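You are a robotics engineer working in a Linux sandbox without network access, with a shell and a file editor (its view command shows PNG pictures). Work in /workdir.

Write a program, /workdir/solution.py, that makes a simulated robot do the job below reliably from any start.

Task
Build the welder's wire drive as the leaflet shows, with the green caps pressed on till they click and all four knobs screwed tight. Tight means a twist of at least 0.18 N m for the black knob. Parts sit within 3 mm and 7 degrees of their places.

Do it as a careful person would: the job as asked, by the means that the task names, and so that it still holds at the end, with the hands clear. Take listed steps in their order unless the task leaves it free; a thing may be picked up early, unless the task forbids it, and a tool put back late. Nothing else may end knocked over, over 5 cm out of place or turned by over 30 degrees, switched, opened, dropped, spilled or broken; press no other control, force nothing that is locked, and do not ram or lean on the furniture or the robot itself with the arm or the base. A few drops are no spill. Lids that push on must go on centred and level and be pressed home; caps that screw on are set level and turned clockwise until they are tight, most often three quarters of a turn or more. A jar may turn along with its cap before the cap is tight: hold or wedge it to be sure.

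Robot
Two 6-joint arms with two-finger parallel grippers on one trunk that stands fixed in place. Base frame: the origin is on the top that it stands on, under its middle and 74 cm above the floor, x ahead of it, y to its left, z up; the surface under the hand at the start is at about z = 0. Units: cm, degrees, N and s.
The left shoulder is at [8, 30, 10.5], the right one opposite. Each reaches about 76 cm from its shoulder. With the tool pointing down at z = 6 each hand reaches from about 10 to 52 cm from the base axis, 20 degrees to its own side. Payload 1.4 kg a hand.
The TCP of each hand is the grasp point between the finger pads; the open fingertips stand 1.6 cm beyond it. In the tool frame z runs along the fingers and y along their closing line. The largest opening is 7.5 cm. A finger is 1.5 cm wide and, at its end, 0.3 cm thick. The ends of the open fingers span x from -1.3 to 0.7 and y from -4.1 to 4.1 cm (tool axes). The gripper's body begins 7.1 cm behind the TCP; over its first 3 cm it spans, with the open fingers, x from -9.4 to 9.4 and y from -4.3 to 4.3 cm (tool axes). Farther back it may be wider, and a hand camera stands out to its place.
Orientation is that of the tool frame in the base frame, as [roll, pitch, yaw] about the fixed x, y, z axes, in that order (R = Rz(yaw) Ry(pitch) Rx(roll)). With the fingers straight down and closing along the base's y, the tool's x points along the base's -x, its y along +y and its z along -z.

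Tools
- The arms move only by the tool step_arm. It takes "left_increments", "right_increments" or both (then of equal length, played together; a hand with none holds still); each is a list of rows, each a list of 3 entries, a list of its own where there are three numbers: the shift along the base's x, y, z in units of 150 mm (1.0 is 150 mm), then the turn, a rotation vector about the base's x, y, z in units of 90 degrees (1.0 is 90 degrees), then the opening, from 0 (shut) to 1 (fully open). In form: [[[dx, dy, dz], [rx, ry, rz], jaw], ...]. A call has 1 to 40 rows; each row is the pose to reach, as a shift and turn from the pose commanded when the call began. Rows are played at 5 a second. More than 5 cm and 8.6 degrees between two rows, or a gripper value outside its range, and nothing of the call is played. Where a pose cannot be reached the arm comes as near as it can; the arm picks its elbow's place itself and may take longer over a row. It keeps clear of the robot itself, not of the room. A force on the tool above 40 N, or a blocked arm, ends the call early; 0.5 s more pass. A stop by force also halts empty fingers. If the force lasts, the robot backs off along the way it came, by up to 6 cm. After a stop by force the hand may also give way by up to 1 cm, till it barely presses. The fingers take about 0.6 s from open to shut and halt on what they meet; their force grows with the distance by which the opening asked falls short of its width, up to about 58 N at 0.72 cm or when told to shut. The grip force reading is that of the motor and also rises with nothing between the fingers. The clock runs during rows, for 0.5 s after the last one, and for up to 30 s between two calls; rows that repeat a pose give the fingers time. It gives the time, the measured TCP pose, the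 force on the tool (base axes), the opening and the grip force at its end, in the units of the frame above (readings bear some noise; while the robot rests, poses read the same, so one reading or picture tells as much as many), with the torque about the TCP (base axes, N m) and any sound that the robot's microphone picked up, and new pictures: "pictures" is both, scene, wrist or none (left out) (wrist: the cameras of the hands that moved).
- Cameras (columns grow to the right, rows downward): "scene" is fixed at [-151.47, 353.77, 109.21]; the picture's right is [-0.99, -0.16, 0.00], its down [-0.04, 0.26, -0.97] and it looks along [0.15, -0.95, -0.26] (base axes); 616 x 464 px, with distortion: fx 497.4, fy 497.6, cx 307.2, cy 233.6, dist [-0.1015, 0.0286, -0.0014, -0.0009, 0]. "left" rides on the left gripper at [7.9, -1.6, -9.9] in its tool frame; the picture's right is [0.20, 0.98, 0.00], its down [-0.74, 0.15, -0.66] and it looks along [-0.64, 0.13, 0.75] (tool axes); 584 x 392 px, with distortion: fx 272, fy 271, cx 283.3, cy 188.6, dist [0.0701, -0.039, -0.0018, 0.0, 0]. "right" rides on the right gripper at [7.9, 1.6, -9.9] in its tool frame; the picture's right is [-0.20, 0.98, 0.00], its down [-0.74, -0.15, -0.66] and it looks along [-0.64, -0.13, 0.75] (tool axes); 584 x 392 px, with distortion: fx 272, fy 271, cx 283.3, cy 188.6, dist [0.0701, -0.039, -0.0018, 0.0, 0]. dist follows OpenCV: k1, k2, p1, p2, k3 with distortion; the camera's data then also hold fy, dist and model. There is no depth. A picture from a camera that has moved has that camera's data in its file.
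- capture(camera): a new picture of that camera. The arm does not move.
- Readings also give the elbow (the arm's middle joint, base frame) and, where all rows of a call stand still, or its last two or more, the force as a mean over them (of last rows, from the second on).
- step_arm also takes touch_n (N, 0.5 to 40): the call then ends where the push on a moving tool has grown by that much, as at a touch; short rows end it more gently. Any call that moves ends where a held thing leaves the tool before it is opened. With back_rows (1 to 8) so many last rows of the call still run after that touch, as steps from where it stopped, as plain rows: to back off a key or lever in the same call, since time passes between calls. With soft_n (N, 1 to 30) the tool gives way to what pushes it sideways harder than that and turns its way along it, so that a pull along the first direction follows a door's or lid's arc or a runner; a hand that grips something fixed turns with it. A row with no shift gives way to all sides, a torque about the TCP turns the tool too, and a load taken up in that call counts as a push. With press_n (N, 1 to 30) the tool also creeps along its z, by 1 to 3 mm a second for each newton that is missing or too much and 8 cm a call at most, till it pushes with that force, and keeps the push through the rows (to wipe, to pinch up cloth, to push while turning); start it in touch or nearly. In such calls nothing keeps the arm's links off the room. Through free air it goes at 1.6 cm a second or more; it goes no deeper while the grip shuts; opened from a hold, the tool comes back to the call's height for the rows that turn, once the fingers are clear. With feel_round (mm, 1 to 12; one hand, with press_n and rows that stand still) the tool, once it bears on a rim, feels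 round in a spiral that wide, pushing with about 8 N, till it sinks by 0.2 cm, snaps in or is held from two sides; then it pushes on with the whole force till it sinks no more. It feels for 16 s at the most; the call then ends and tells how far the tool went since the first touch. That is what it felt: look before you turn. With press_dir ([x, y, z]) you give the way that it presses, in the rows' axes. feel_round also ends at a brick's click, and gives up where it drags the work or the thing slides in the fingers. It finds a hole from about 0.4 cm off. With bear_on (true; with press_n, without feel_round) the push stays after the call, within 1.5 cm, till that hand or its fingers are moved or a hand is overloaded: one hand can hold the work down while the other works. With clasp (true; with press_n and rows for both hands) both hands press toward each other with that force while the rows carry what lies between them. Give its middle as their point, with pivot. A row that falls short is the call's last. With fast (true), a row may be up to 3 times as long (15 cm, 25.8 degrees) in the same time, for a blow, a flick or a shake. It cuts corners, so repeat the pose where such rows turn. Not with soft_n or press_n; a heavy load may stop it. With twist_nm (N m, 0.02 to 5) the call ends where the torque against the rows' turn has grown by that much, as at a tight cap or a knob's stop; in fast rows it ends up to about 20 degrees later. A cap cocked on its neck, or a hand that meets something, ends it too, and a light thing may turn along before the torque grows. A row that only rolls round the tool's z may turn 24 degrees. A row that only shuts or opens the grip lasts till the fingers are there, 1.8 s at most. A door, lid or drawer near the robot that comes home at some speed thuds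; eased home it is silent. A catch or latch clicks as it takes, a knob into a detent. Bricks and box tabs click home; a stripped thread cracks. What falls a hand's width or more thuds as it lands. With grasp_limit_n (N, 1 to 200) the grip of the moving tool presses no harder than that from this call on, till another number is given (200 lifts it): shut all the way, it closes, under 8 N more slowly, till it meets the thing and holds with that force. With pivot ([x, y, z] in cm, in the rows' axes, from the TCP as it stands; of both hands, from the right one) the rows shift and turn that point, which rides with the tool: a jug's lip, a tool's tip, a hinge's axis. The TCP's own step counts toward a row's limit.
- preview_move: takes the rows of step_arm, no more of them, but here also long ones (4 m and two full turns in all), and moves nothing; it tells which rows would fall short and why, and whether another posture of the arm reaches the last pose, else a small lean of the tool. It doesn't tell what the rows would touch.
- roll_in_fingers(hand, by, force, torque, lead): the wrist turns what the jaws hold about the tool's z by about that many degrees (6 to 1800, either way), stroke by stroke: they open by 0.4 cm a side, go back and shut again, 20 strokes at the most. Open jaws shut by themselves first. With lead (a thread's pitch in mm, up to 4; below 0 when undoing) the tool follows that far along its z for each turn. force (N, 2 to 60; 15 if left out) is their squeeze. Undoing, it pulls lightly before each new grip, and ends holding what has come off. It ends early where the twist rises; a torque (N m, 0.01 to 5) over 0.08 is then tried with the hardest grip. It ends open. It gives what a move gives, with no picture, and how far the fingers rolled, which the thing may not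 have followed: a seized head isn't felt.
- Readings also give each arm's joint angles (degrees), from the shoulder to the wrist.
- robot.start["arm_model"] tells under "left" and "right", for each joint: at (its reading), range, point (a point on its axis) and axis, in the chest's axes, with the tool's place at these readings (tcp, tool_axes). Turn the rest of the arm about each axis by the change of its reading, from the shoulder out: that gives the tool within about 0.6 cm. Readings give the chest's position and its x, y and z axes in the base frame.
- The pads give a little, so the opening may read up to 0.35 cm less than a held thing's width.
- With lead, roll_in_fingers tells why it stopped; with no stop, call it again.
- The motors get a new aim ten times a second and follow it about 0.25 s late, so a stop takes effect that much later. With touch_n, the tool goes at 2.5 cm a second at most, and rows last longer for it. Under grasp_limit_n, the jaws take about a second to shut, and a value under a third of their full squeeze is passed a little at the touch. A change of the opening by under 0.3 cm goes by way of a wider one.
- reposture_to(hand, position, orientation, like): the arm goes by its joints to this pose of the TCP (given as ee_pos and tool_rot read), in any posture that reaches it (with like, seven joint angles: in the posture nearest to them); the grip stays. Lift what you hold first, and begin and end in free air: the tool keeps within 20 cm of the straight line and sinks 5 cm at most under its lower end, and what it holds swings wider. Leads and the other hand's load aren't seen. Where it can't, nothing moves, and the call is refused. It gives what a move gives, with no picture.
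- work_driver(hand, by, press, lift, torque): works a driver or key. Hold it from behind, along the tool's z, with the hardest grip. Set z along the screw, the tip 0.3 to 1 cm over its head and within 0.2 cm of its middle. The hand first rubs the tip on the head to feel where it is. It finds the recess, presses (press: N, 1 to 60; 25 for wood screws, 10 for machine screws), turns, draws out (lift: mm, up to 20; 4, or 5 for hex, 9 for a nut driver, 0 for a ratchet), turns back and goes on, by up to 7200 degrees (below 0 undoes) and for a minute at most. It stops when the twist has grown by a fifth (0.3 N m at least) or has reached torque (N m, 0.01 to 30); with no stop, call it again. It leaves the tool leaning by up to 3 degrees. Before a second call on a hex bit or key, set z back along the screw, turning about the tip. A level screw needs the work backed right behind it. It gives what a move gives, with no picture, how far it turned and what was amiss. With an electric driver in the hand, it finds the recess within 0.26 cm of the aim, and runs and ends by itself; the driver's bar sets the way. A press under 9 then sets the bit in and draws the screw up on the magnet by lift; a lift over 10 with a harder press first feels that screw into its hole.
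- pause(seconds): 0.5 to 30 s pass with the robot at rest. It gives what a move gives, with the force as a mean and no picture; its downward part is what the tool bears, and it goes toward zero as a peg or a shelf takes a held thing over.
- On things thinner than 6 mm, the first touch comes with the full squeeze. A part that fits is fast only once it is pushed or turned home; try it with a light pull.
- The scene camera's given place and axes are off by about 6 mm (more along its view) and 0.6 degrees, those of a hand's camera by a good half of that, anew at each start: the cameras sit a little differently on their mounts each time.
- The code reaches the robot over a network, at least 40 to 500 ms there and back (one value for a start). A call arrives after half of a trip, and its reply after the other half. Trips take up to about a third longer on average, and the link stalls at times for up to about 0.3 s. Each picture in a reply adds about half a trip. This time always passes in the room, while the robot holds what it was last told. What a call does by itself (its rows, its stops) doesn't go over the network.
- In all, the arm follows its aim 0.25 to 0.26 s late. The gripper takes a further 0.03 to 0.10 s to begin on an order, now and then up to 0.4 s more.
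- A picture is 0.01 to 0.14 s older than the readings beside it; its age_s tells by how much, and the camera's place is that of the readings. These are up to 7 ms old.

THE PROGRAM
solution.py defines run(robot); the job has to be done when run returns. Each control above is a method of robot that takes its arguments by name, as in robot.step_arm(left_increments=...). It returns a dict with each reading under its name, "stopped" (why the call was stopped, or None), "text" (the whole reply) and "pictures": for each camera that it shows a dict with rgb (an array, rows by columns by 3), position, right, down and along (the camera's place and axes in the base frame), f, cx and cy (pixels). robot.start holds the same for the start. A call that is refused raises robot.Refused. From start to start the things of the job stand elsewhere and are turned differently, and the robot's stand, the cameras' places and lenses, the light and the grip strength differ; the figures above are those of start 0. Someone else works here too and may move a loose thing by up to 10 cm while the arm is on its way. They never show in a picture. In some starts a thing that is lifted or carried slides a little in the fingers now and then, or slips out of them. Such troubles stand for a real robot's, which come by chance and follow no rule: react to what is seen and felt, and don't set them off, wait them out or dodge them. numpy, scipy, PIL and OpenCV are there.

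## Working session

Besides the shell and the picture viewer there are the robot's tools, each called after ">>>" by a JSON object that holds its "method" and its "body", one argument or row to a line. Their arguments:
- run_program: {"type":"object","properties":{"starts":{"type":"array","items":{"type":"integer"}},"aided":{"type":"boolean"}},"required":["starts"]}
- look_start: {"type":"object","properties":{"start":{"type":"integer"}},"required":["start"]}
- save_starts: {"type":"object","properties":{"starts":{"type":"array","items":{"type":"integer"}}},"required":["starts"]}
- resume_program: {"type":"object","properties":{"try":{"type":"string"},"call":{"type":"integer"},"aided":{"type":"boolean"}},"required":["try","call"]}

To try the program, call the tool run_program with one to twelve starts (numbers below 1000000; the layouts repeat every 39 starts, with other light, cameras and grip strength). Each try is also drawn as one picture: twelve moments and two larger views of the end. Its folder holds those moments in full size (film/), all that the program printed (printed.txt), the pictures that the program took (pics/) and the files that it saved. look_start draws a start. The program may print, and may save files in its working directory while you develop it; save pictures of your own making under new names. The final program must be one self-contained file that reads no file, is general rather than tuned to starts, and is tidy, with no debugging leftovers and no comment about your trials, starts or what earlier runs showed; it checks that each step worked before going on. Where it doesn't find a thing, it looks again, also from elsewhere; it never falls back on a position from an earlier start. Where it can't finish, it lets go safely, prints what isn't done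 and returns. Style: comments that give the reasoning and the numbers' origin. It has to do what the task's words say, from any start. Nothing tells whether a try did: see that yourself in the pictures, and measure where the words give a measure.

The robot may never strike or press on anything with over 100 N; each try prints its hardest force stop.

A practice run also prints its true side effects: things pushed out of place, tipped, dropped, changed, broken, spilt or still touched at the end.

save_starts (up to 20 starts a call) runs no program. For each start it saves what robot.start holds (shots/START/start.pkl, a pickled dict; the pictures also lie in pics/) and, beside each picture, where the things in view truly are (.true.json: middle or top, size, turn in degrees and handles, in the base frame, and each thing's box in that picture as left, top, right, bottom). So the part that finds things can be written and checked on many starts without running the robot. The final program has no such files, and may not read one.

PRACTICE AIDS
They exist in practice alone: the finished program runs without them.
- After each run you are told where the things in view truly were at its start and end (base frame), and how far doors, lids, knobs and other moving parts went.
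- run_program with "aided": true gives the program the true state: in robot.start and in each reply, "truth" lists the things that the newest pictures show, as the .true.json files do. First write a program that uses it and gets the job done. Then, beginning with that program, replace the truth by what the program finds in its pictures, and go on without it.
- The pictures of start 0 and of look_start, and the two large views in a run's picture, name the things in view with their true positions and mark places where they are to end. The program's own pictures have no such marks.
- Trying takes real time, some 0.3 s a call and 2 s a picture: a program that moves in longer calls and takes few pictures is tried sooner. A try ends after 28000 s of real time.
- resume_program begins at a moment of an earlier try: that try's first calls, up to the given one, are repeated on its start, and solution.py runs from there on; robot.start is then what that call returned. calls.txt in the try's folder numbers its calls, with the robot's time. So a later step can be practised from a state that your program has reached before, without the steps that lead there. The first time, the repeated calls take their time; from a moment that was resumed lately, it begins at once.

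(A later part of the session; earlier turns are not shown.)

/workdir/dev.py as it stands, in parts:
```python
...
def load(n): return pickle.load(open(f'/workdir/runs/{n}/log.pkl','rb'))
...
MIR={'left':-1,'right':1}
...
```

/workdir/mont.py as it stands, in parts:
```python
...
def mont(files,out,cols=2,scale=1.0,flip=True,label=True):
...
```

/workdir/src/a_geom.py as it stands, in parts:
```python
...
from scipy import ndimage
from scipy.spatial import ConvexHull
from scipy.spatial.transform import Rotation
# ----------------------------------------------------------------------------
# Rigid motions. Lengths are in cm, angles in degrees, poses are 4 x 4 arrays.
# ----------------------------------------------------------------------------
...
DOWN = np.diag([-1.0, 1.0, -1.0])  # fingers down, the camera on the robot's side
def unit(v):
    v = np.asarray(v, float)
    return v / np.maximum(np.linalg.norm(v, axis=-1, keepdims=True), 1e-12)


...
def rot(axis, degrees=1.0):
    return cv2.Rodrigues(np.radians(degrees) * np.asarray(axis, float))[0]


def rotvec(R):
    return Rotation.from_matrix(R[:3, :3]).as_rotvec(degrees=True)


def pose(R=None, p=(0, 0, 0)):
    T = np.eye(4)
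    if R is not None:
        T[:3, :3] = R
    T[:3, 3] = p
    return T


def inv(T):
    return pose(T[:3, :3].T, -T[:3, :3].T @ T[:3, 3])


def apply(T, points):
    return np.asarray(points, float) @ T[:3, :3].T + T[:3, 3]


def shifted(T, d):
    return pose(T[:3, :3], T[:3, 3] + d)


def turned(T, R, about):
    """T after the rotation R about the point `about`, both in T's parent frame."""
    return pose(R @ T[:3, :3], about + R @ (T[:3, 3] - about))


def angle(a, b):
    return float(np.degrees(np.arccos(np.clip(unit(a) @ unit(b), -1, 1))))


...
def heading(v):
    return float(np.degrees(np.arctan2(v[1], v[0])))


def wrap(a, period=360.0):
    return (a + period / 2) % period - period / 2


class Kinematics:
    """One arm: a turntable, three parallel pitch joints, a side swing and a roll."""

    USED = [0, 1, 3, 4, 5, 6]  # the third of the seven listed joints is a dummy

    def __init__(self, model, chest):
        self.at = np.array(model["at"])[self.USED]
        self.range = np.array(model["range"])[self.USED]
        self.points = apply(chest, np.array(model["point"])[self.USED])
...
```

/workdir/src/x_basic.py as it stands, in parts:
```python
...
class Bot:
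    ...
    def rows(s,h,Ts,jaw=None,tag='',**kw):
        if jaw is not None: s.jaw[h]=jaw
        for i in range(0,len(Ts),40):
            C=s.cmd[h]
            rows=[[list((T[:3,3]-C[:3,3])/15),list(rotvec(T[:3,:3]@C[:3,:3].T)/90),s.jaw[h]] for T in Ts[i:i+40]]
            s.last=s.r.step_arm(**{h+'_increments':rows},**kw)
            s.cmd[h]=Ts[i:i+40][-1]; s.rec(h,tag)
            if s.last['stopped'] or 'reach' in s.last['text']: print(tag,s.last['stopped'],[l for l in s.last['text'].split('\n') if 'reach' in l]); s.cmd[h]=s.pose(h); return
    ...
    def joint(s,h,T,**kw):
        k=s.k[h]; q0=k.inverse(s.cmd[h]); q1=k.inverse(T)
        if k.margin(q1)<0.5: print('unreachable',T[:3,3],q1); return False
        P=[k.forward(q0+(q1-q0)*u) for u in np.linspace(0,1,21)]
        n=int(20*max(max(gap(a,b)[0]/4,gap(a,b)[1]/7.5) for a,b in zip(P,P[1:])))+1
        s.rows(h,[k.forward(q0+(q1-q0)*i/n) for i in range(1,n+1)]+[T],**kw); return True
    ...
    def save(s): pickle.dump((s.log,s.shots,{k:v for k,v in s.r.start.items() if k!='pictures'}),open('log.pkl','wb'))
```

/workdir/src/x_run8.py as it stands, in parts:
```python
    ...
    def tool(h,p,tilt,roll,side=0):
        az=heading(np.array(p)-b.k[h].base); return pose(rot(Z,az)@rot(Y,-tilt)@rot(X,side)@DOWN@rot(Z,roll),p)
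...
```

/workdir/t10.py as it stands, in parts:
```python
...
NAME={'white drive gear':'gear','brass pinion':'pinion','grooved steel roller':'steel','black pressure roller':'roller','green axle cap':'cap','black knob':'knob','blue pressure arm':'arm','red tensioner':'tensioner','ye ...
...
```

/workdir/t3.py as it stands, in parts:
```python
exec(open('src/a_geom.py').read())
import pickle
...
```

```bash
cd /workdir && cat dev.py && cat src/x_basic.py && cat src/x_run8.py && cat mont.py
```

```text
import os
os.environ['OMP_NUM_THREADS']=os.environ['OPENBLAS_NUM_THREADS']='1'
import glob,pickle,time,sys
for _f in sorted(glob.glob('/workdir/src/[a-w]_*.py')): exec(compile(open(_f).read(),_f,'exec'))
from mont import mont
np.set_printoptions(precision=2,suppress=True,linewidth=170)
def campose(p): return pose(Rotation.from_matrix(np.array([p['right'],p['down'],p['along']]).T).as_matrix(),p['position'])
def load(n): return pickle.load(open(f'/workdir/runs/{n}/log.pkl','rb'))
def draw(view,rgb,items,scale=2,box=None,gamma=1.0):
    im=(255*(rgb[:,:,::-1]/255.)**gamma).astype('uint8')
    x0,y0,x1,y1=[int(v) for v in box] if box is not None else (0,0,584,392)
    im=np.pad(im,((300,300),(300,300),(0,0)))[y0+300:y1+300,x0+300:x1+300]
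    im=cv2.resize(im,None,fx=scale,fy=scale,interpolation=cv2.INTER_CUBIC)
    for shape,T,bl,col in items:
        for p in view.outline(shape,T,bl)[1]:
            cv2.circle(im,tuple(np.round(((p-[x0,y0]+.5)*scale-.5)*4).astype(int).tolist()),3 if scale>1.5 else 1,col,-1,cv2.LINE_AA,2)
    return np.ascontiguousarray(im[::-1,::-1])
def tune(make,P,free,obs,iters=6,prior=0.15,verbose=True):
    """obs: groups sharing one pose error: dict(views=[(view,T0,arg,blockers)], about, spread, state)"""
    from scipy.spatial import cKDTree
    P0=dict(P); n=len(free)
    for it in range(iters):
        cache={}
        def shapes(arg):
            if arg not in cache:
                S=make(P,arg); D=[]
                key=lambda S:np.hstack([S.points,0.3*S.sides.sum(0)])
                for k in free:
                    S2=make({**P,k:P[k]+0.002},arg); d,i=cKDTree(key(S2)).query(key(S)); dd=S2.points[i]-S.points
                    t=unit(S.strokes); dd-=t*np.sum(dd*t,1,keepdims=True); dd[np.linalg.norm(dd,axis=1)>0.01]=0; D.append(dd/0.002)
                cache[arg]=S,np.array(D).reshape(n,-1,3) if n else np.zeros((0,len(S.points),3)),cKDTree(S.points)
            return cache[arg]
        H=np.eye(n)/prior**2; g=np.array([(P0[k]-P[k]) for k in free])/prior**2; back=[]; sup=[]
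        blur=max(0.7,o_blur*0.7**it)
        for o in obs:
            m=o['spread'].shape[1]; A=np.zeros((n+m,n+m)); b=np.zeros(n+m); A[n:,n:]=np.eye(m); b[n:]=-o['state']; ch=o['spread']@o['state']
            for v,T0,arg,bl in o['views']:
                S,D,tree=shapes(arg); T=moved(T0,ch,o['about']); pts,px,nr,ln=v.outline(S,T,bl)
                if len(pts)<5: continue
                idx=tree.query(apply(inv(T),pts))[1]
                push=np.stack([np.sum((v.project(pts+.01*a)-px)*nr,1)*100 for a in (X,Y,Z)],1)
                J=np.hstack([np.einsum('kni,ni->nk',D[:,idx],push@T[:3,:3]),np.hstack([push,np.radians(np.cross(pts-o['about']-ch[:3],push))])@o['spread']])
                off,st=v.crossings(px,nr,3*blur+1); sh=st*np.exp(-.5*np.minimum((off/blur)**2,60)); sup.append(sh.max(1)@ln/ln.sum())
                sh*=(ln/5/(0.15+sh.sum(1)))[:,None]/blur**2
                A+=(J.T*sh.sum(1))@J; b+=(sh*off).sum(1)@J
            K=np.linalg.inv(A[n:,n:]); H+=A[:n,:n]-A[:n,n:]@K@A[n:,:n]; g+=b[:n]-A[:n,n:]@K@b[n:]; back.append((K,A[n:,:n],b[n:]))
        d=np.linalg.solve(H,g)
        for k,x in zip(free,d): P[k]+=x
        for o,(K,B,b) in zip(obs,back): o['state']=o['state']+K@(b-B@d)
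    if verbose: print('support',np.mean(sup).round(3),' '.join(f'{k}={P[k]:.3f}({s:.2f})' for k,s in zip(free,np.sqrt(np.diag(np.linalg.inv(H))))))
    return P
o_blur=1.5
MIR={'left':-1,'right':1}
def mount_of(shots,h):
    R=[]
    for s in [s for s in shots if s['h']==h][:6]:
        v=View(s['pic'],inv(s['T'])@campose(s['pic'])); G=gripper(round(s['w'],2),MIR[h]); M=v.fit(G,np.eye(4),spread_of(.3,.2,G.middle-v.eye)); R.append((M.support,inv(M.T)@v.camera))
    return max(R,key=lambda r:r[0])[1],R
def fing(s,v,mount,g=.08): return (gripper(round(s['w'],1),MIR[s['h']]),v.camera@inv(mount),g)
import pickle, time
class Bot:
    def __init__(s,robot):
        s.r=robot; s.last=d=robot.start; s.jaw={'left':1.,'right':1.}; s.log=[]; s.shots=[]
        chest=pose(np.array(d['chest axes']).T,d['chest position'])
        s.k={h:Kinematics(d['arm_model'][h],chest) for h in ('left','right')}
        s.cmd={h:s.pose(h) for h in s.k}
    def pose(s,h):
        return pose(Rotation.from_euler('xyz',s.last[h+'_tool_rot'],degrees=True).as_matrix(),s.last[h+'_ee_pos'])
    def q(s,h): return np.array(s.last[h+'_joint angles'])[Kinematics.USED]
    def rec(s,h,tag):
        s.log.append(dict(h=h,tag=tag,cmd=s.cmd[h].copy(),qc=s.k[h].inverse(s.cmd[h]),T=s.pose(h),q=s.q(h),F=np.array(s.last[h+'_wrist_force']),M=np.array(s.last[h+'_torque']),text=s.last['text'],stopped=s.last['stopped'],t=s.last['time'],w=s.last[h+'_width'],real=time.time()))
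    def repost(s,h,T,tag='rep'):
        s.last=s.r.reposture_to(hand=h,position=list(T[:3,3]),orientation=list(Rotation.from_matrix(T[:3,:3]).as_euler('xyz',degrees=True)))
        s.cmd[h]=T; s.rec(h,tag)
    def rows(s,h,Ts,jaw=None,tag='',**kw):
        if jaw is not None: s.jaw[h]=jaw
        for i in range(0,len(Ts),40):
            C=s.cmd[h]
            rows=[[list((T[:3,3]-C[:3,3])/15),list(rotvec(T[:3,:3]@C[:3,:3].T)/90),s.jaw[h]] for T in Ts[i:i+40]]
            s.last=s.r.step_arm(**{h+'_increments':rows},**kw)
            s.cmd[h]=Ts[i:i+40][-1]; s.rec(h,tag)
            if s.last['stopped'] or 'reach' in s.last['text']: print(tag,s.last['stopped'],[l for l in s.last['text'].split('\n') if 'reach' in l]); s.cmd[h]=s.pose(h); return
    def line(s,h,T,step=3,**kw):
        d,a=gap(T,s.cmd[h]); n=int(max(d/step,a/8))+1
        s.rows(h,[blend(s.cmd[h],T,k/n) for k in range(1,n+1)],**kw)
    def joint(s,h,T,**kw):
        k=s.k[h]; q0=k.inverse(s.cmd[h]); q1=k.inverse(T)
        if k.margin(q1)<0.5: print('unreachable',T[:3,3],q1); return False
        P=[k.forward(q0+(q1-q0)*u) for u in np.linspace(0,1,21)]
        n=int(20*max(max(gap(a,b)[0]/4,gap(a,b)[1]/7.5) for a,b in zip(P,P[1:])))+1
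        s.rows(h,[k.forward(q0+(q1-q0)*i/n) for i in range(1,n+1)]+[T],**kw); return True
    def shot(s,h,tag=''):
        t=time.time()
        o=s.r.capture(camera=h); s.shots.append(dict(h=h,tag=tag,T=s.pose(h),q=s.q(h),w=s.last[h+'_width'],pic=o['pictures'][h],truth=o.get('truth'),dt=time.time()-t))
    def save(s): pickle.dump((s.log,s.shots,{k:v for k,v in s.r.start.items() if k!='pictures'}),open('log.pkl','wb'))
def run(robot):
    b=Bot(robot); rng=np.random.default_rng(1); t0=time.time()
    def tool(h,p,tilt,roll,side=0):
        az=heading(np.array(p)-b.k[h].base); return pose(rot(Z,az)@rot(Y,-tilt)@rot(X,side)@DOWN@rot(Z,roll),p)
    def polar(h,r,az,z): return b.k[h].base+rot(Z,az)@np.array([r,0,z])
    things={}
    def shot(h,tag):
        b.shot(h,tag)
        for t in b.shots[-1]['truth']: things[(t['name'],tuple(t['centre']))]=t
    def ok(h,T): return b.k[h].margin(b.k[h].inverse(T))>3
    try:
        for t in robot.start['truth']: things[(t['name'],tuple(t['centre']))]=t
        for h in b.k:
            p=b.pose(h)[:3,3]; az=heading(p-b.k[h].base)
            b.joint(h,tool(h,polar(h,28,az,25),15,0))
            b.joint(h,tool(h,polar(h,28,0,42),75,0))
            for j in (1,.6,.2): b.rows(h,[b.cmd[h]]*3,jaw=j); shot(h,'fingers')
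        if robot.start['right_ee_pos'][1]==-29.61:
            b.joint('right',tool('right',[30,-22,36],45,0),jaw=.6)
            W=apply(b.cmd['right'],[-4.4,0,-7]); C=b.cmd['right'].copy()
            b.joint('left',tool('left',[31,-4,38],62,0),jaw=1)
            for r in (-110,-70,-35,0,35,70,110):
                b.joint('right',turned(C,rot(C[:3,2],r),W)); shot('left','grip'); b.shots[-1]['other']=(b.pose('right'),b.last['right_width'],b.q('right'))
        for h in ('left','right'): b.joint(h,tool(h,polar(h,22,0,30),20,0),jaw=0)
        for h,sg in (('left',1),('right',-1)):
            for az in (0,-30,-60): b.joint(h,tool(h,polar(h,22,sg*az,30),20,0)); shot(h,'survey')
            b.joint(h,tool(h,polar(h,18,0,28),20,0))
        body=[np.array(t['centre']) for t in things.values() if t['name']=='wire drive body'][0]
        by=body[1]
        for h,sg in (('left',1),('right',-1)):
            for az in (70,35,0,-35,-70):
                for r,z,tl in ((17,26,14),(33,30,22)):
                    p=polar(h,r,sg*az,z)
                    if by-45<p[1]<by+55 and ok(h,tool(h,p,tl,sg*80)): b.joint(h,tool(h,p,tl,sg*80)); shot(h,'survey')
            b.joint(h,tool(h,polar(h,25,0,28),20,0),jaw=.5)
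            c=np.array([31.75,by,6.3]); n=0
            for i in range(3000):
                p=c+rng.uniform([-16,-25,8],[8,25,20]); T=tool(h,p,rng.uniform(0,30),rng.uniform(-110,110),rng.uniform(-15,15))
                cam=apply(T,[7.9,0,-9.9]); al=T[:3,:3]@[-.57,0,.82]
                if not ok(h,T) or angle(c-cam,al)>14 or norm(c-cam)>22+i/80 or norm((p-b.k[h].base)[:2])<18 or sg*p[1]<-10: continue
                b.joint(h,T); shot(h,'body'); n+=1
                if n>=16: break
            T=tool(h,c+[-2.5,0,7],0,0)
            if ok(h,shifted(T,[1,0,1])):
                b.joint(h,T)
                for d in (X,-X,Y,-Y,Z,-Z):
                    b.line(h,shifted(T,d*1.0)); shot(h,'rep'); b.line(h,T); shot(h,'rep')
                for d in (X,-X,Z,-Z):
                    b.line(h,turned(T,rot(d,8),T[:3,3])); b.line(h,T); shot(h,'rep')
            b.joint(h,tool(h,polar(h,25,heading(b.cmd[h][:3,3]-b.k[h].base),28),20,0)); b.joint(h,tool(h,polar(h,18,0,28),20,0))
    finally: b.save(); print(t0%10000,time.time()-t0)
import sys,cv2,numpy as np
def mont(files,out,cols=2,scale=1.0,flip=True,label=True):
    ims=[]
    for f in files:
        im=cv2.imread(f) if isinstance(f,str) else f
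        if flip: im=im[::-1,::-1]
        im=cv2.resize(im,None,fx=scale,fy=scale,interpolation=cv2.INTER_CUBIC if scale>=1 else cv2.INTER_AREA)
        if label and isinstance(f,str): cv2.putText(im,f.split('/')[-1][:-4],(3,14),0,0.5,(0,255,255),1)
        ims.append(im)
    H=max(i.shape[0] for i in ims); W=max(i.shape[1] for i in ims)
    ims=[cv2.copyMakeBorder(i,0,H-i.shape[0],0,W-i.shape[1],0) for i in ims]
    while len(ims)%cols: ims.append(np.zeros_like(ims[0]))
    cv2.imwrite(out,np.vstack([np.hstack(ims[i:i+cols]) for i in range(0,len(ims),cols)]))
if __name__=='__main__':
    mont(sys.argv[5:],sys.argv[1],int(sys.argv[2]),float(sys.argv[3]),sys.argv[4]=='1')
```

```bash
cd /workdir && cat t10.py && cat t9.py && cat t12.py && ls runs && ls start0/pics && ls shots/3 shots/3/pics && cat runs/008_start0/calls.txt | head -20; python -c "
import pickle
d=pickle.load(open('shots/3/start.pkl','rb'))
print(d.keys()); print(d['arm_model']); print(d['text'])"
```

```text
from dev import *
import dev
def teeth(n,rt,rr,z,a=.15,b=.3):
    t=(np.arange(n)[:,None]+[-b,-a,a,b]).ravel()*2*np.pi/n; r=np.resize([rr,rt,rt,rr],4*n); p=np.c_[r*np.cos(t),r*np.sin(t),np.full(4*n,z)]; return np.vstack([p,p[:1]])
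def mk(name):
  def make(P,arg=None):
    g=type('g',(),P)
    if name=='gear': return Shape([rod(g.rr-.02,0,g.h)],[(teeth(NT['gear'],g.rt,g.rr,g.h,g.a,g.b),Z),(teeth(NT['gear'],g.rt,g.rr,0,g.a,g.b),Z),(circle(g.hole,g.h),Z)],.12)
    if name=='pinion': return Shape([rod(g.rr-.02,0,g.h),rod(g.hub,g.h,g.H)],[(teeth(NT['pinion'],g.rt,g.rr,g.h,g.a,g.b),Z),(teeth(NT['pinion'],g.rt,g.rr,0,g.a,g.b),Z),(circle(g.hole,g.H),Z)],.12)
    if name=='steel': return Shape([rod(g.r,0,g.g),rod(g.r,g.h-g.g,g.h),rod(1.5,.1,1.1)],[(circle(g.hole,g.h),Z)],.12)
    if name=='roller': return Shape([rod(g.r,0,g.h)],[(circle(g.hole,g.h),Z)],.12)
    if name=='cap': return Shape([lathed([(g.r,0),(g.r2,g.h1),(g.r3,g.h)])],[],.12)
    if name=='knob': return Shape([rod(g.boss,0,g.z0),np.vstack([circle(g.r0,g.z0),circle([g.ra,g.rb,g.rc,g.rb],g.z1),circle([g.ra,g.rb,g.rc,g.rb],g.z2),circle(g.r3,g.h)])],[(circle(g.hole,g.h),Z),(circle(g.ring,g.h),Z)],.12)
    if name=='arm': return Shape([rod(g.r,0,g.H),np.vstack([box([.5],(-g.w,g.w),(0,g.h)),rod(g.w,0,g.h,(g.L,0,0))]),lathed([(g.pin,g.h),(g.pin,g.top-.12),(g.pin2,g.top)],(g.L2,0,0))],[(circle(g.hole,g.H),Z)],.12)
    if name=='tensioner': return Shape([box((-g.a,g.a),(-g.b,g.b),(0,g.h)),rod(g.pr,-g.pl,-g.a,(0,0,g.pz),X),rod(g.sr,g.a,g.k0,(0,0,g.kz),X),rod(g.kr,g.k0,g.k1,(0,0,g.kz),X)],[],.12)
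    if name=='yellow': return Shape([box((-g.a,g.a),(-g.b,g.b),(0,g.h)),rod(g.pr,-g.pl,-g.a,(0,0,g.z),X),lathed([(g.r,g.a),(g.r,g.n0),(g.r2,g.n1)],(0,0,g.z),X)],[],.12)
    if name=='orange': return Shape([box((-g.a,g.a),(-g.b,g.b),(0,g.h))]+[lathed([(g.r,g.a),(g.r,g.n0),(g.r2,g.n1)],(0,0,g.z),s*X) for s in (1,-1)],[],.12)
  return make
NT=dict(gear=24,pinion=20)
PP=dict(gear=dict(rt=2.35,rr=2.05,h=1.2,hole=.55,a=.15,b=.3),pinion=dict(rt=1.95,rr=1.65,h=1.2,H=2.4,hub=1.,hole=.55,a=.15,b=.3),steel=dict(r=1.85,g=.48,h=1.2,hole=.55),roller=dict(r=1.5,h=1.2,hole=.45),cap=dict(r=.8,r2=.8,h1=1.25,r3=.6,h=1.4),
 knob=dict(h=1.8,boss=.85,z0=.5,r0=1.1,z1=.7,z2=1.55,ra=1.38,rb=1.32,rc=1.27,r3=1.05,hole=.4,ring=.55),arm=dict(r=1.1,H=2.5,w=.8,h=1.2,L=5.5,L2=5.5,pin=.4,pin2=.3,top=3.35,hole=.55),
 tensioner=dict(b=.8,a=1.35,h=2.05,pr=.25,pl=2.5,pz=.7,sr=.45,k0=2.4,k1=3.1,kz=1.3,kr=.7),yellow=dict(h=2.7,b=.6,a=1.,pr=.32,pl=1.5,z=1.85,r=.28,n0=2.1,n1=2.5,r2=.12),orange=dict(h=2.7,b=.6,a=.7,z=1.85,r=.28,n0=1.1,n1=1.5,r2=.12))
NAME={'white drive gear':'gear','brass pinion':'pinion','grooved steel roller':'steel','black pressure roller':'roller','green axle cap':'cap','black knob':'knob','blue pressure arm':'arm','red tensioner':'tensioner','yellow wire guide':'yellow','orange middle guide':'orange'}
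if __name__=='__main__':
  ims=[]; data=[load(n) for n in ('007_start12','007_start2')]; mts=[{h:mount_of(d[1],h)[0] for h in MIR} for d in data]
  for name in sys.argv[1:] or PP:
    P=PP[name]; make=mk(name); S=make(P); obs=[]
    def add(s,v,Ts,sp,bl):
        M=max((v.fit(S,T,sp,bl) for T in Ts),key=lambda M:M.support); obs.append(dict(views=[(v,M.T,0,bl)],about=apply(M.T,S.middle),spread=spread_of(.3,1.5),state=np.zeros(6),s=s)); return M.T
    for (log,shots,start),mt in zip(data,mts):
        for i,s in enumerate(shots):
            if s['tag'].endswith(' at') and NAME[s['tag'][:-3]]==name:
                t=min((t for t in s['truth'] if NAME.get(t['name'])==name),key=lambda t:norm(t['centre']-s['T'][:3,3]),default=None)
                if t is None: continue
                offs=dict(gear=range(0,15,3),pinion=range(0,18,3),knob=range(0,60,15)).get(name,(0,90,180,270))
                Ts=[pose(rot(Z,t['yaw']+o),t['centre'])@pose(None,-S.middle) for o in offs]
                v=View(s['pic'],s['T']@mt['right']); T=add(s,v,Ts,spread_of(.5,2),[fing(s,v,mt['right'])]); G=inv(s['T'])@T
                print(name,t['size'],t['foot_top_z'],round(wrap(heading(T[:3,0])-t['yaw'])))
                s=shots[i-1]; v=View(s['pic'],s['T']@mt['right']); add(s,v,[T],spread_of(.2,1),[fing(s,v,mt['right'])])
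                if name in('knob','tensioner','yellow','orange','arm','cap'):
                  for s in shots[i+2:i+6]:
                    if 'other' not in s: continue
                    v=View(s['pic'],s['T']@mt['left']); Gr=gripper(round(s['other'][1],1),1); Tg=v.fit(Shape(Gr.solids[:2]+Gr.solids[3:5]+[apply(G,x) for x in S.solids]),s['other'][0],spread_of(.7,2),[fing(s,v,mt['left'])]).T
                    add(s,v,[Tg@G],spread_of(.2,2),[fing(s,v,mt['left']),(Gr,Tg,0.0)])
    for o in obs: o['sup']=o['views'][0][0].fit(S,o['views'][0][1],spread_of(.02,.1),o['views'][0][3]).support
    print([round(o['sup'],2) for o in obs])
    dev.o_blur=2; tune(make,P,list(P)[1:],[o for o in obs if o['s']['h']=='right' or o['sup']>.2],10,.06); S=make(P)
    for o in obs[:8]:
        v,T,_,bl=o['views'][0]; c=v.project(o['about']); R=int(max(S.radius*1.1,1.8)*272/((o['about']-v.eye)@v.camera[:3,2]))
        ims.append(cv2.resize(draw(v,o['s']['pic']['rgb'],[(S,moved(T,o['spread']@o['state'],o['about']),bl,(255,0,255))],120/R,(*(c-R),*(c+R)),.7),(240,240)))
  mont(ims,'pics/m.png',8,1,False); pickle.dump(PP,open('P_parts.pkl','wb'))
from dev import *
from scipy.optimize import least_squares
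D=pickle.load(open('kin.pkl','rb'))
def grav(k,q):
    F=k.frames(q); com=[apply(F[1],(k.points[1]+k.points[2])/2),apply(F[2],(k.points[2]+k.points[3])/2),apply(F[3],k.points[4]),apply(F[5]@k.tool,[-4,0,-10])]; m=[1.4,1.0,.85,.7]; link=[1,2,3,5]
    return np.array([sum(np.cross(c-apply(F[j],k.points[j]),[0,0,-mm*.0981])@(F[j][:3,:3]@k.axes[j]) for c,mm,l in zip(com,m,link) if l>=j) for j in range(6)])
for d in D:
    k=Kinematics(d['model'],d['chest']); L=d['L']
    for l in L: l['g']=grav(k,l['q']); l['fix']=inv(k.forward(l['q']))@l['T']
    def err(x):
        out=[]
        for l in L:
            T=moved(k.forward(l['q']+x[:6]+x[6:12]*l['g']+x[24:30]*(l['q']-k.at)/50)@l['fix']@pose(rot(x[15:18]),x[12:15]),x[18:24],l['about'])
            E=l['true']@inv(T); out.append(np.r_[apply(E,l['about'])-l['about'],rotvec(E)])
        return np.array(out)
    print('==',d['st'],d['h'],len(L),'raw',err(np.zeros(30)).mean(0),err(np.zeros(30)).std(0))
    for name,sp in (('off',[2]*6+[0]*24),('+sag',[2]*6+[0,.2,.2,1,1,0]+[0]*18),('+tool',[2]*6+[0,.2,.2,1,1,0]+[.3]*3+[1]*3+[0]*12),('+base',[2]*6+[0,.2,.2,1,1,0]+[.3]*3+[1]*3+[.3]*3+[.5]*3+[0]*6),('+gain',[2]*6+[0,.2,.2,1,1,0]+[.3]*3+[1]*3+[.3]*3+[.5]*3+[.5]*6)):
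        sp=np.array(sp,float); f=sp>0
        def full(u): x=np.zeros(30); x[f]=u*sp[f]; return x
        r=least_squares(lambda u:np.r_[(err(full(u))/([.1]*3+[.3]*3)).ravel(),u],np.zeros(f.sum()),max_nfev=4); x=full(r.x)
        print(name,np.sqrt((err(x)**2).mean(0)),x[f] if name in('+sag','+base') else '')
    if d['st']==18:
        E=err(x)
        for l,e in zip(L,E):
            if l['tag']=='rep': print('  ',e,l['q'],np.sqrt(np.diag(np.linalg.inv(l['info']))))
from dev import *
import dev
from t10 import NAME
D=pickle.load(open('posed.pkl','rb'))
for g in (1.0,1.6,2.2):
    dev.GAMMA=g; R={k:[] for k in SHAPES}
    for s in D:
        v=View(s['pic'],s['cam']); bl=[fing(s,v,s['mt']),(BODY,s['B'],0)]
        bl[0]=(bl[0][0],bl[0][1]@pose(None,(.1,0,.2)),.08)
        v.camera=s['B']@inv(v.fit(BODY,s['B'],spread_of(.1,1),bl[:1]).T)@v.camera
        for t in s['truth']:
            c=np.array(t['centre']); n=NAME.get(t['name'])
            if n and t['tilt']<2 and norm(c-v.eye)<34 and v.shows(c+circle(SHAPES[n].radius,0,6),bl).all():
                S=SHAPES[n]; T=pose(rot(Z,t['yaw']+(90 if n=='tensioner' else 0)),c)@pose(None,-S.middle); r=unit(c-v.eye)
                M=v.fit(S,T,spread_of(.15,.1),bl); M=v.fit(S,M.T,np.c_[spread_of(.05,(.1,.1,1)),np.r_[r,0,0,0]],bl); d=apply(M.T,S.middle)-c
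                R[n].append([d@r/norm(c-v.eye)*100,*(d-r*(d@r)),d[2],M.support])
    print('gamma',g)
    for n,r in R.items():
        r=np.array(r); print(f'{n:10}',len(r),np.median(r,0),1.48*np.median(abs(r-np.median(r,0)),0))
002_start1
004_start2
005_start12
005_start2
006_start18
006_start2
007_start12
007_start2
008_start0
008_start18
008_start23
008_start5
008_start7
008_start8
000_left.json
000_left.png
000_right.json
000_right.png
000_scene.json
000_scene.png
shots/3:
pics
start.pkl

shots/3/pics:
000_left.json
000_left.png
000_left.true.json
000_right.json
000_right.png
000_right.true.json
000_scene.json
000_scene.png
000_scene.true.json
1 3.0 s step_arm
2 4.2 s step_arm
3 4.3 s capture
4 5.7 s step_arm
5 5.8 s capture
6 7.2 s step_arm
7 7.3 s capture
8 10.4 s step_arm
9 11.6 s step_arm
10 11.7 s capture
11 13.1 s step_arm
12 13.2 s capture
13 14.8 s step_arm
14 14.9 s capture
15 16.7 s step_arm
16 19.7 s step_arm
17 23.5 s step_arm
18 23.6 s capture
19 25.7 s step_arm
20 25.8 s capture
dict_keys(['stopped', 'text', 'time', 'left_ee_pos', 'left_tool_rot', 'left_wrist_force', 'left_torque', 'left_width', 'left_finger_force', 'left_joint angles', 'left_elbow', 'right_ee_pos', 'right_tool_rot', 'right_wrist_force', 'right_torque', 'right_width', 'right_finger_force', 'right_joint angles', 'right_elbow', 'chest position', 'chest axes', 'pictures', 'arm_model'])
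{'left': {'at': [0.34, 25.62, 0.0, 76.14, 78.85, 89.65, 0.42], 'range': [[-148.0, 173.0], [-88.0, 118.0], [0.0, 0.0], [2.0, 175.0], [-88.0, 88.0], [2.0, 178.0], [-118.0, 118.0]], 'point': [[6.0, 30.0, -4.09], [8.0, 29.99, 0.0], [8.0, 29.99, 0.0], [19.42, 29.92, 23.81], [44.62, 29.77, 24.69], [48.49, 29.75, 17.25], [44.51, 29.75, 13.76]], 'axis': [[0.0, 0.0, -1.0], [0.0059, 1.0, 0.0], [0.0, 0.0, 0.0], [0.0059, 1.0, 0.0], [0.0059, 1.0, 0.0], [0.9999, -0.0059, -0.0106], [0.0107, 0.006, 0.9999]], 'slides': [False, False, False, False, False, False, False], 'tcp': [39.97, 29.67, 0.71], 'tool_axes': [[-0.9999, -0.0013, 0.0107], [-0.0014, 1.0, -0.0059], [-0.0107, -0.006, -0.9999]]}, 'right': {'at': [0.36, 26.54, 0.0, 73.42, 81.64, 89.67, 0.45], 'range': [[-148.0, 173.0], [-88.0, 118.0], [0.0, 0.0], [2.0, 175.0], [-88.0, 88.0], [2.0, 178.0], [-118.0, 118.0]], 'point': [[6.0, -30.0, -4.09], [8.0, -29.99, 0.0], [8.0, -29.99, 0.0], [19.8, -29.91, 23.62], [44.97, -29.76, 25.29], [48.71, -29.74, 17.78], [44.66, -29.74, 14.37]], 'axis': [[0.0, 0.0, 1.0], [-0.0062, 1.0, 0.0], [0.0, 0.0, 0.0], [-0.0062, 1.0, 0.0], [-0.0062, 1.0, 0.0], [-0.9996, -0.0062, 0.028], [-0.028, 0.0056, -0.9996]], 'slides': [False, False, False, False, False, False, False], 'tcp': [39.89, -29.66, 1.39], 'tool_axes': [[-0.9996, 0.0017, 0.028], [0.0018, 1.0, 0.0056], [-0.028, 0.0056, -0.9996]]}}
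time: 0.0
left_ee_pos: [39.98, 29.67, 11.22]
left_tool_rot: [-179.7, -0.6, -179.9]
left_wrist_force: [0.0, 0.1, 0.4]
left_torque: [0.02, 0.0, -0.01]
left_width: 7.51
left_finger_force: 0.0
left_joint angles: [0.3, 25.6, 0.0, 76.1, 78.8, 89.7, 0.4]
left_elbow: [19.41, 29.93, 34.29]
right_ee_pos: [39.87, -29.66, 11.88]
right_tool_rot: [179.7, -1.6, 179.9]
right_wrist_force: [0.4, 0.2, -0.5]
right_torque: [0.0, -0.02, 0.02]
right_width: 7.51
right_finger_force: 0.1
right_joint angles: [0.4, 26.5, 0.0, 73.4, 81.6, 89.7, 0.5]
right_elbow: [19.79, -29.9, 34.1]
chest position: [-0.01, -0.01, 10.5]
chest axes: [[1.0, 0.0, 0.0], [0.0, 1.0, 0.0], [0.0, 0.0, 1.0]]
```

View /workdir/start0/pics/000_left.png

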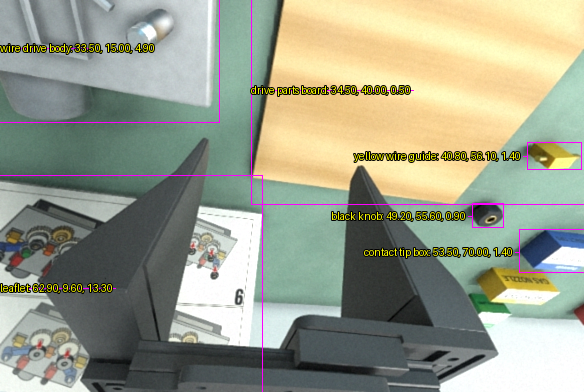

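View /workdir/start0/pics/000_scene.png

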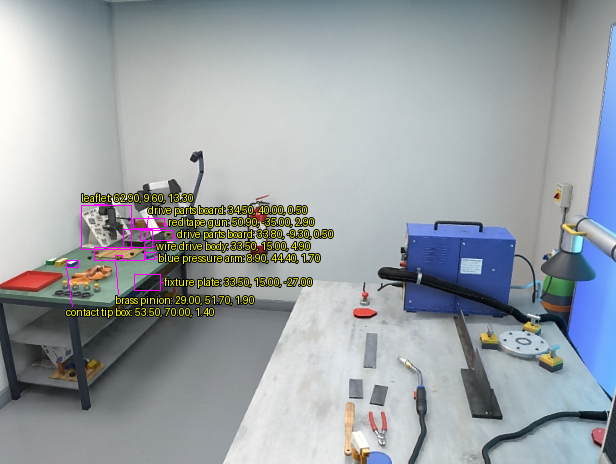

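```bash
cd /workdir && rm -f pics/m.png && python -c "
from dev import *
from t10 import NAME
log,shots,start=load('008_start5')
S=[s for s in shots if s['tag']=='survey' and s['h']=='right'][3:9]+[s for s in shots if s['tag']=='body'][:3]
mont([s['pic']['rgb'][:,:,::-1] for s in S],'pics/m.png',3,.9)
for st in (0,5,7,8,18,23):
    log,shots,start=load(f'008_start{st}')
    th={}
    for s in shots:
        for t in s['truth']: th[(t['name'],tuple(t['centre']))]=t
    by=[t for t in th.values() if t['name']=='wire drive body'][0]['centre'][1]
    print(st,by,' '.join(f\"{NAME[t['name']]}({t['centre'][0]:.0f},{t['centre'][1]:.0f}{',t%d'%t['tilt'] if t['tilt']>3 else ''})\" for t in sorted(th.values(),key=lambda t:t['name']) if t['name'] in NAME))
"
```

```text
0 15.0 knob(26,-15) knob(36,-12) knob(23,44) knob(49,56) roller(20,-12) roller(18,35) arm(9,44) arm(45,-24) pinion(29,52,t24) cap(34,-4) cap(24,30) steel(19,14) steel(17,22) orange(14,-4) tensioner(50,1) tensioner(52,43) gear(42,-3) gear(8,10) yellow(12,-20) yellow(41,56)
5 -35.0 knob(48,-30) knob(47,-74) knob(24,-58) knob(13,-9) roller(11,-15) roller(12,-55) arm(16,6) arm(47,-57) pinion(33,-2) cap(31,-46,t180) cap(29,6) steel(23,-75) steel(52,-2) orange(22,-51) tensioner(50,-67,t24) tensioner(32,-20) gear(41,-20) gear(18,-28) yellow(19,-41) yellow(22,-65)
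7 -5.0 knob(35,-36) knob(20,15,t9) knob(18,-14) knob(12,18) roller(29,-47) roller(36,22) arm(30,-39) arm(42,11) pinion(40,30) cap(13,2) cap(52,-42) steel(31,37) steel(20,-31,t25) orange(49,-24,t90) tensioner(22,36) tensioner(42,-45) gear(38,-30) gear(28,12) yellow(47,2) yellow(10,-8)
8 0.0 knob(15,2) knob(14,17) knob(47,2) knob(17,-38) roller(40,41) roller(30,-38) arm(18,39) arm(14,-7) pinion(37,32) cap(46,-7) cap(48,14) steel(47,-15) steel(39,15) orange(42,-37,t90) tensioner(20,9) tensioner(22,-26) gear(29,19) gear(52,-39) yellow(31,40) yellow(28,-12,t90)
18 -35.0 knob(49,-28) knob(18,-8) knob(16,-32) knob(30,-66) roller(52,-74) roller(18,7) arm(28,-18) arm(44,-52) pinion(48,-2) cap(22,-16) cap(13,-56) steel(32,6) steel(12,-66) orange(40,-62) tensioner(42,-17) tensioner(26,-75) gear(36,-9) gear(18,-61,t12) yellow(30,-10) yellow(18,-51,t90)
23 -45.0 knob(48,-37) knob(47,-26) knob(48,-53) knob(6,-76) roller(17,-39) roller(36,-85) arm(58,-72) arm(33,-4) pinion(21,-2) cap(28,-12) cap(35,-70) steel(25,-30) steel(50,-81,t15) orange(16,-55) tensioner(32,-27) tensioner(28,-63) gear(18,-18,t11) gear(28,-75) yellow(19,-44) yellow(22,-74)
```

View /workdir/pics/m.png

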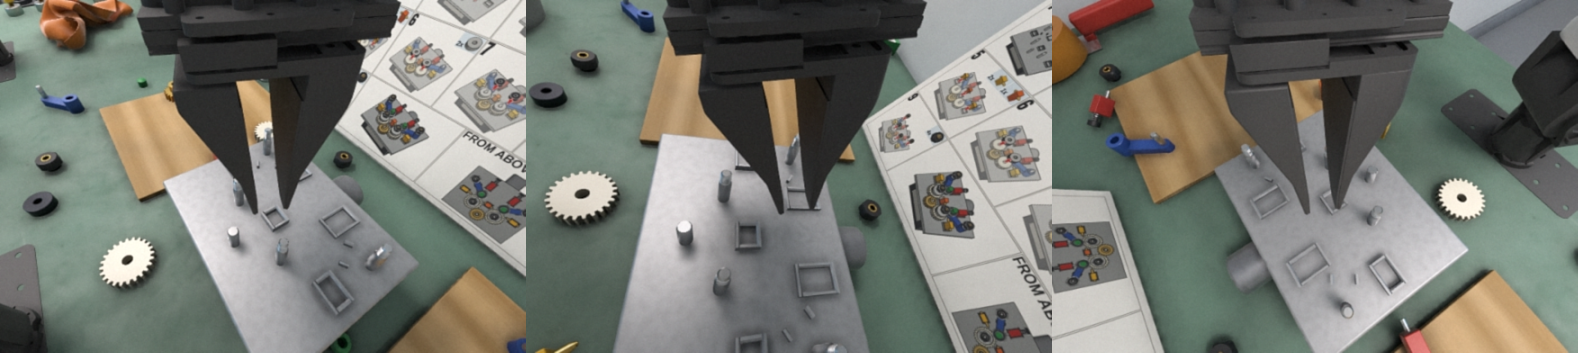

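```bash
cd /workdir && cp -r src src_old && python - <<'EOF'
s=open('src/a_geom.py').read()
head=s[:s.index('def pose(')]
head=head.replace("from scipy.spatial import ConvexHull","from scipy.optimize import least_squares\nfrom scipy.spatial import ConvexHull")
head=head.replace("poses are 4 x 4 arrays.","poses are 4 x 4 arrays or stacks of them.")
head=head.replace("R[:3, :3]).as_rotvec","R[..., :3, :3]).as_rotvec")
mid=s[s.index('def turned('):s.index('class Kinematics')]
mid=mid.replace("return float(np.degrees(np.arctan2(v[1], v[0])))","return np.degrees(np.arctan2(v[..., 1], v[..., 0]))")
new='''def pose(R=None, p=(0, 0, 0)):
    T = np.eye(4)
    if R is not None:
        T[:3, :3] = R
    T[:3, 3] = p
    return T


inv = np.linalg.inv


def apply(T, points):
    points = np.asarray(points, float)
    return points @ np.swapaxes(T[..., :3, :3], -1, -2) + (T[..., :3, 3] if points.ndim == 1 else T[..., None, :3, 3])


def shifted(T, d):
    T = T.copy()
    T[..., :3, 3] += d
    return T


'''
kin='''def grid(*axes):
    return np.stack(np.meshgrid(*axes, indexing="ij"), -1).astype(float)


class Kinematics:
    """One arm: a turntable, three parallel pitch joints, a side swing and a roll."""

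    USED = [0, 1, 3, 4, 5, 6]  # the third of the seven listed joints is a dummy

    def __init__(self, model, chest):
        self.at = np.array(model["at"])[self.USED]
        self.range = np.array(model["range"])[self.USED]
        self.points = apply(chest, np.array(model["point"])[self.USED])
        self.axes = unit(np.array(model["axis"])[self.USED] @ chest[:3, :3].T)
        self.tool = chest @ pose(Rotation.from_matrix(np.array(model["tool_axes"]).T).as_matrix(), model["tcp"])
        self.twists = np.zeros((6, 4, 4))
        self.twists[:, :3, :3] = np.cross(np.eye(3), self.axes[:, None])
        self.twists[:, :3, 3] = np.cross(self.points, self.axes)
        self.base = self.points[0] * [1, 1, 0]
        self.out = np.cross(self.axes[1], Z)
        # The swing and roll axes cross in the wrist point. The fingers stand beside the roll axis.
        wrist = self.points[5] + self.axes[5] * ((self.points[4] - self.points[5]) @ self.axes[5])
        self.wrist = apply(inv(self.tool), wrist)
        # The links as complex numbers in the arm's upright plane.
        flat = [complex((p - self.base) @ self.out, p[2]) for p in (*self.points[1:4], wrist)]
        self.shoulder, self.links = flat[0], np.diff(flat)
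        z = self.tool[:3, 2]
        self.slope, self.hinge = (np.arctan2(v[2], v @ self.out) for v in (z, self.axes[4]))
        self.side = np.degrees(np.arcsin(z @ self.axes[1]))
        self.senses = np.sign([self.axes[0, 2], -1, -1, -1, np.cross(self.axes[4], z) @ self.axes[1], self.axes[5] @ z])

    def frames(self, q):
        """The motion of each link from the model's posture to the joint angles q."""
        change = np.radians(np.moveaxis(q - self.at, -1, 0))[..., None, None]
        steps = (np.eye(4) + np.sin(a) * twist + (1 - np.cos(a)) * (twist @ twist) for a, twist in zip(change, self.twists))
        return list(itertools.accumulate(steps, np.matmul))

    def forward(self, q):
        return self.frames(q)[-1] @ self.tool

    def inverse(self, T):
        """Joint angles for the tool pose T, limits unchecked. Too far a pose gets an elbow out of range."""
        z = T[..., :3, 2]
        wrist = apply(T, self.wrist) - self.base
        out = unit(wrist * [1, 1, 0])
        pitch = np.arctan2(z[..., 2], np.sum(z * out, -1)) - self.slope
        upper, fore, last = self.links
        aim = np.sum(wrist * out, -1) + 1j * wrist[..., 2] - last * np.exp(1j * pitch) - self.shoulder
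        bend = (abs(upper) ** 2 + abs(aim) ** 2 - abs(fore) ** 2) / (2 * abs(upper) * abs(aim))
        elbow = abs(upper) * np.exp(1j * (np.angle(aim) + np.arccos(np.clip(bend, -1, 1))))
        lifts = np.degrees([0 * pitch, np.angle(elbow / upper), np.angle((aim - elbow) / fore), pitch])
        side = np.degrees(np.arcsin(np.clip(np.cross(out, z)[..., 2], -1, 1)))
        hinge = out * np.cos(self.hinge + pitch)[..., None] + Z * np.sin(self.hinge + pitch)[..., None]
        roll = heading(self.axes[4] @ self.tool[:3, :3]) - heading(np.sum(hinge[..., None] * T[..., :3, :3], -2))
        changes = np.stack([heading(out) - heading(self.out), *np.diff(lifts, axis=0), side - self.side, roll], -1)
        q = self.at + wrap(changes) * self.senses
        q[..., 2] = np.where(abs(bend) > 0.995, 270, q[..., 2])
        return q

    def margin(self, q):
        """Degrees left to the nearest joint limit."""
        return np.minimum(q - self.range[:, 0], self.range[:, 1] - q).min(-1)
'''
open('src/a_geom.py','w').write(head+new+mid+kin)
EOF
cat > t14.py <<'EOF'
from dev import *
for st in (0,7,18):
  log,shots,start=load(f'008_start{st}')
  chest=pose(np.array(start['chest axes']).T,start['chest position'])
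  for h in MIR:
    k=Kinematics(start['arm_model'][h],chest)
    L=[l for l in log if l['h']==h]
    Q=np.array([l['q'] for l in L]); T=np.array([l['T'] for l in L])
    q=k.inverse(T); print(h,abs(q-Q).max(0),abs(k.forward(q)-T).max(),k.inverse(T[0]))
    if st==7:
      for a,b in zip(L,L[1:]):
        if b['qc'] is not None and a['qc'] is not None and abs(b['qc']-a['qc']).max()<5 and abs(b['qc']-a['qc']).max()>.1: print(b['qc']-a['qc'],k.inverse(b['T'])-b['qc'],b['T'][:3,3]-b['cmd'][:3,3],b['F'])
t=time.time(); k.inverse(np.tile(T,(1000,1,1))); print(len(T)*1000,time.time()-t)
print(log[5]['text'])
EOF
python t14.py
```

```text
left [0.08 0.1  0.1  0.15 0.08 0.08] 0.0011834742754004424 [ -0.06 -28.95  84.14  49.91  90.07  -0.22]
right [0.17 0.1  0.13 0.09 0.22 0.1 ] 0.003666602276474862 [  0.83 -29.3   84.43  49.97  90.78   0.4 ]
left [0.06 0.11 0.22 0.17 0.09 0.09] 0.0005306410838059605 [ -0.2  -29.04  84.31  49.82  89.68   0.1 ]
right [0.15 0.06 0.19 0.11 0.17 0.15] 0.004021208059754144 [  0.18 -28.74  83.82  50.21  90.17   0.08]
left [0.19 0.09 0.09 0.1  0.14 0.08] 0.00028828481960374575 [ -0.34 -28.62  83.45  50.47  89.56  -0.  ]
right [0.19 0.13 0.26 0.13 0.19 0.21] 0.0008526843523135597 [ -0.33 -28.65  83.32  50.42  89.67   0.05]
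49000 0.04348158836364746
time: 12.1
left_ee_pos: [34.04, 30.08, 42.03]
left_tool_rot: [-179.9, 74.8, -180.0]
left_wrist_force: [0.3, 0.3, 0.6]
left_mean force: [0.52, 0.16, 1.04]
left_torque: [-0.01, 0.03, -0.05]
left_width: 1.5
left_finger_force: 0.1
left_joint angles: [-0.4, -28.8, 0.0, 84.0, 49.9, 89.5, -0.1]
left_elbow: [-4.69, 29.9, 33.58]
right_ee_pos: [33.92, -30.03, 42.23]
right_tool_rot: [179.5, 74.9, 179.5]
right_wrist_force: [0.0, 0.4, 0.5]
right_mean force: [-0.1, 0.44, 0.58]
right_torque: [-0.01, 0.02, -0.03]
right_width: 7.5
right_finger_force: 0.1
right_joint angles: [-0.2, -28.6, 0.0, 83.3, 50.4, 89.8, 0.1]
right_elbow: [-4.7, -30.01, 33.69]
right joints allow a turn about the tool's z of: [120.0, -120.0]
chest position: [-0.0, 0.03, 10.51]
chest axes: [[1.0, 0.0, 0.0], [0.0, 1.0, 0.0], [0.0, 0.0, 1.0]]
```

```bash
cd /workdir && cat > src/x_run9.py <<'EOF'
def run(robot):
    b=Bot(robot); rng=np.random.default_rng(1); h='right'; k=b.k[h]
    def tool(p,tilt,roll): az=heading(np.array(p)-k.base); return pose(rot(Z,az)@rot(Y,-tilt)@DOWN@rot(Z,roll),p)
    try:
        for T0 in (tool([34,-30,12],10,0),tool([40,-27,11],10,60)):
            b.joint(h,T0)
            for mode in ('none','d1','d2','d3'):
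                for i in range(7):
                    T=shifted(T0,rng.normal(size=3)*.3); q=k.inverse(T)
                    b.rows(h,[k.forward(q+rng.normal(size=6)*1.2)]*2+[T],tag=mode+' a')
                    if mode!='none':
                        amp={'d1':[1.2,-1,.85,-.7,.55,-.4,.25,0],'d2':np.repeat([.9,-.7,.55,-.4,.3,-.2,0],2),'d3':[.8,-.72,.64,-.56,.48,-.4,.32,-.24,.16,-.08,0]}[mode]
                        b.rows(h,[k.forward(q+a*np.array([.6,.6,-1,1,1,1])) for a in amp],tag=mode+' b')
                    b.rows(h,[shifted(T,-Z*s) for s in (.3,.6,.9)],tag=mode+' c')
            b.joint(h,T0); q=k.inverse(T0)
            for a in list(np.arange(0,1.5,.15))+list(np.arange(1.5,-1,-.15)): b.rows(h,[k.forward(q+a)],tag='ramp')
    finally: b.save()
EOF
cat src/a_geom.py src/x_basic.py src/x_run9.py > solution.py
```

```text
(no output)
```

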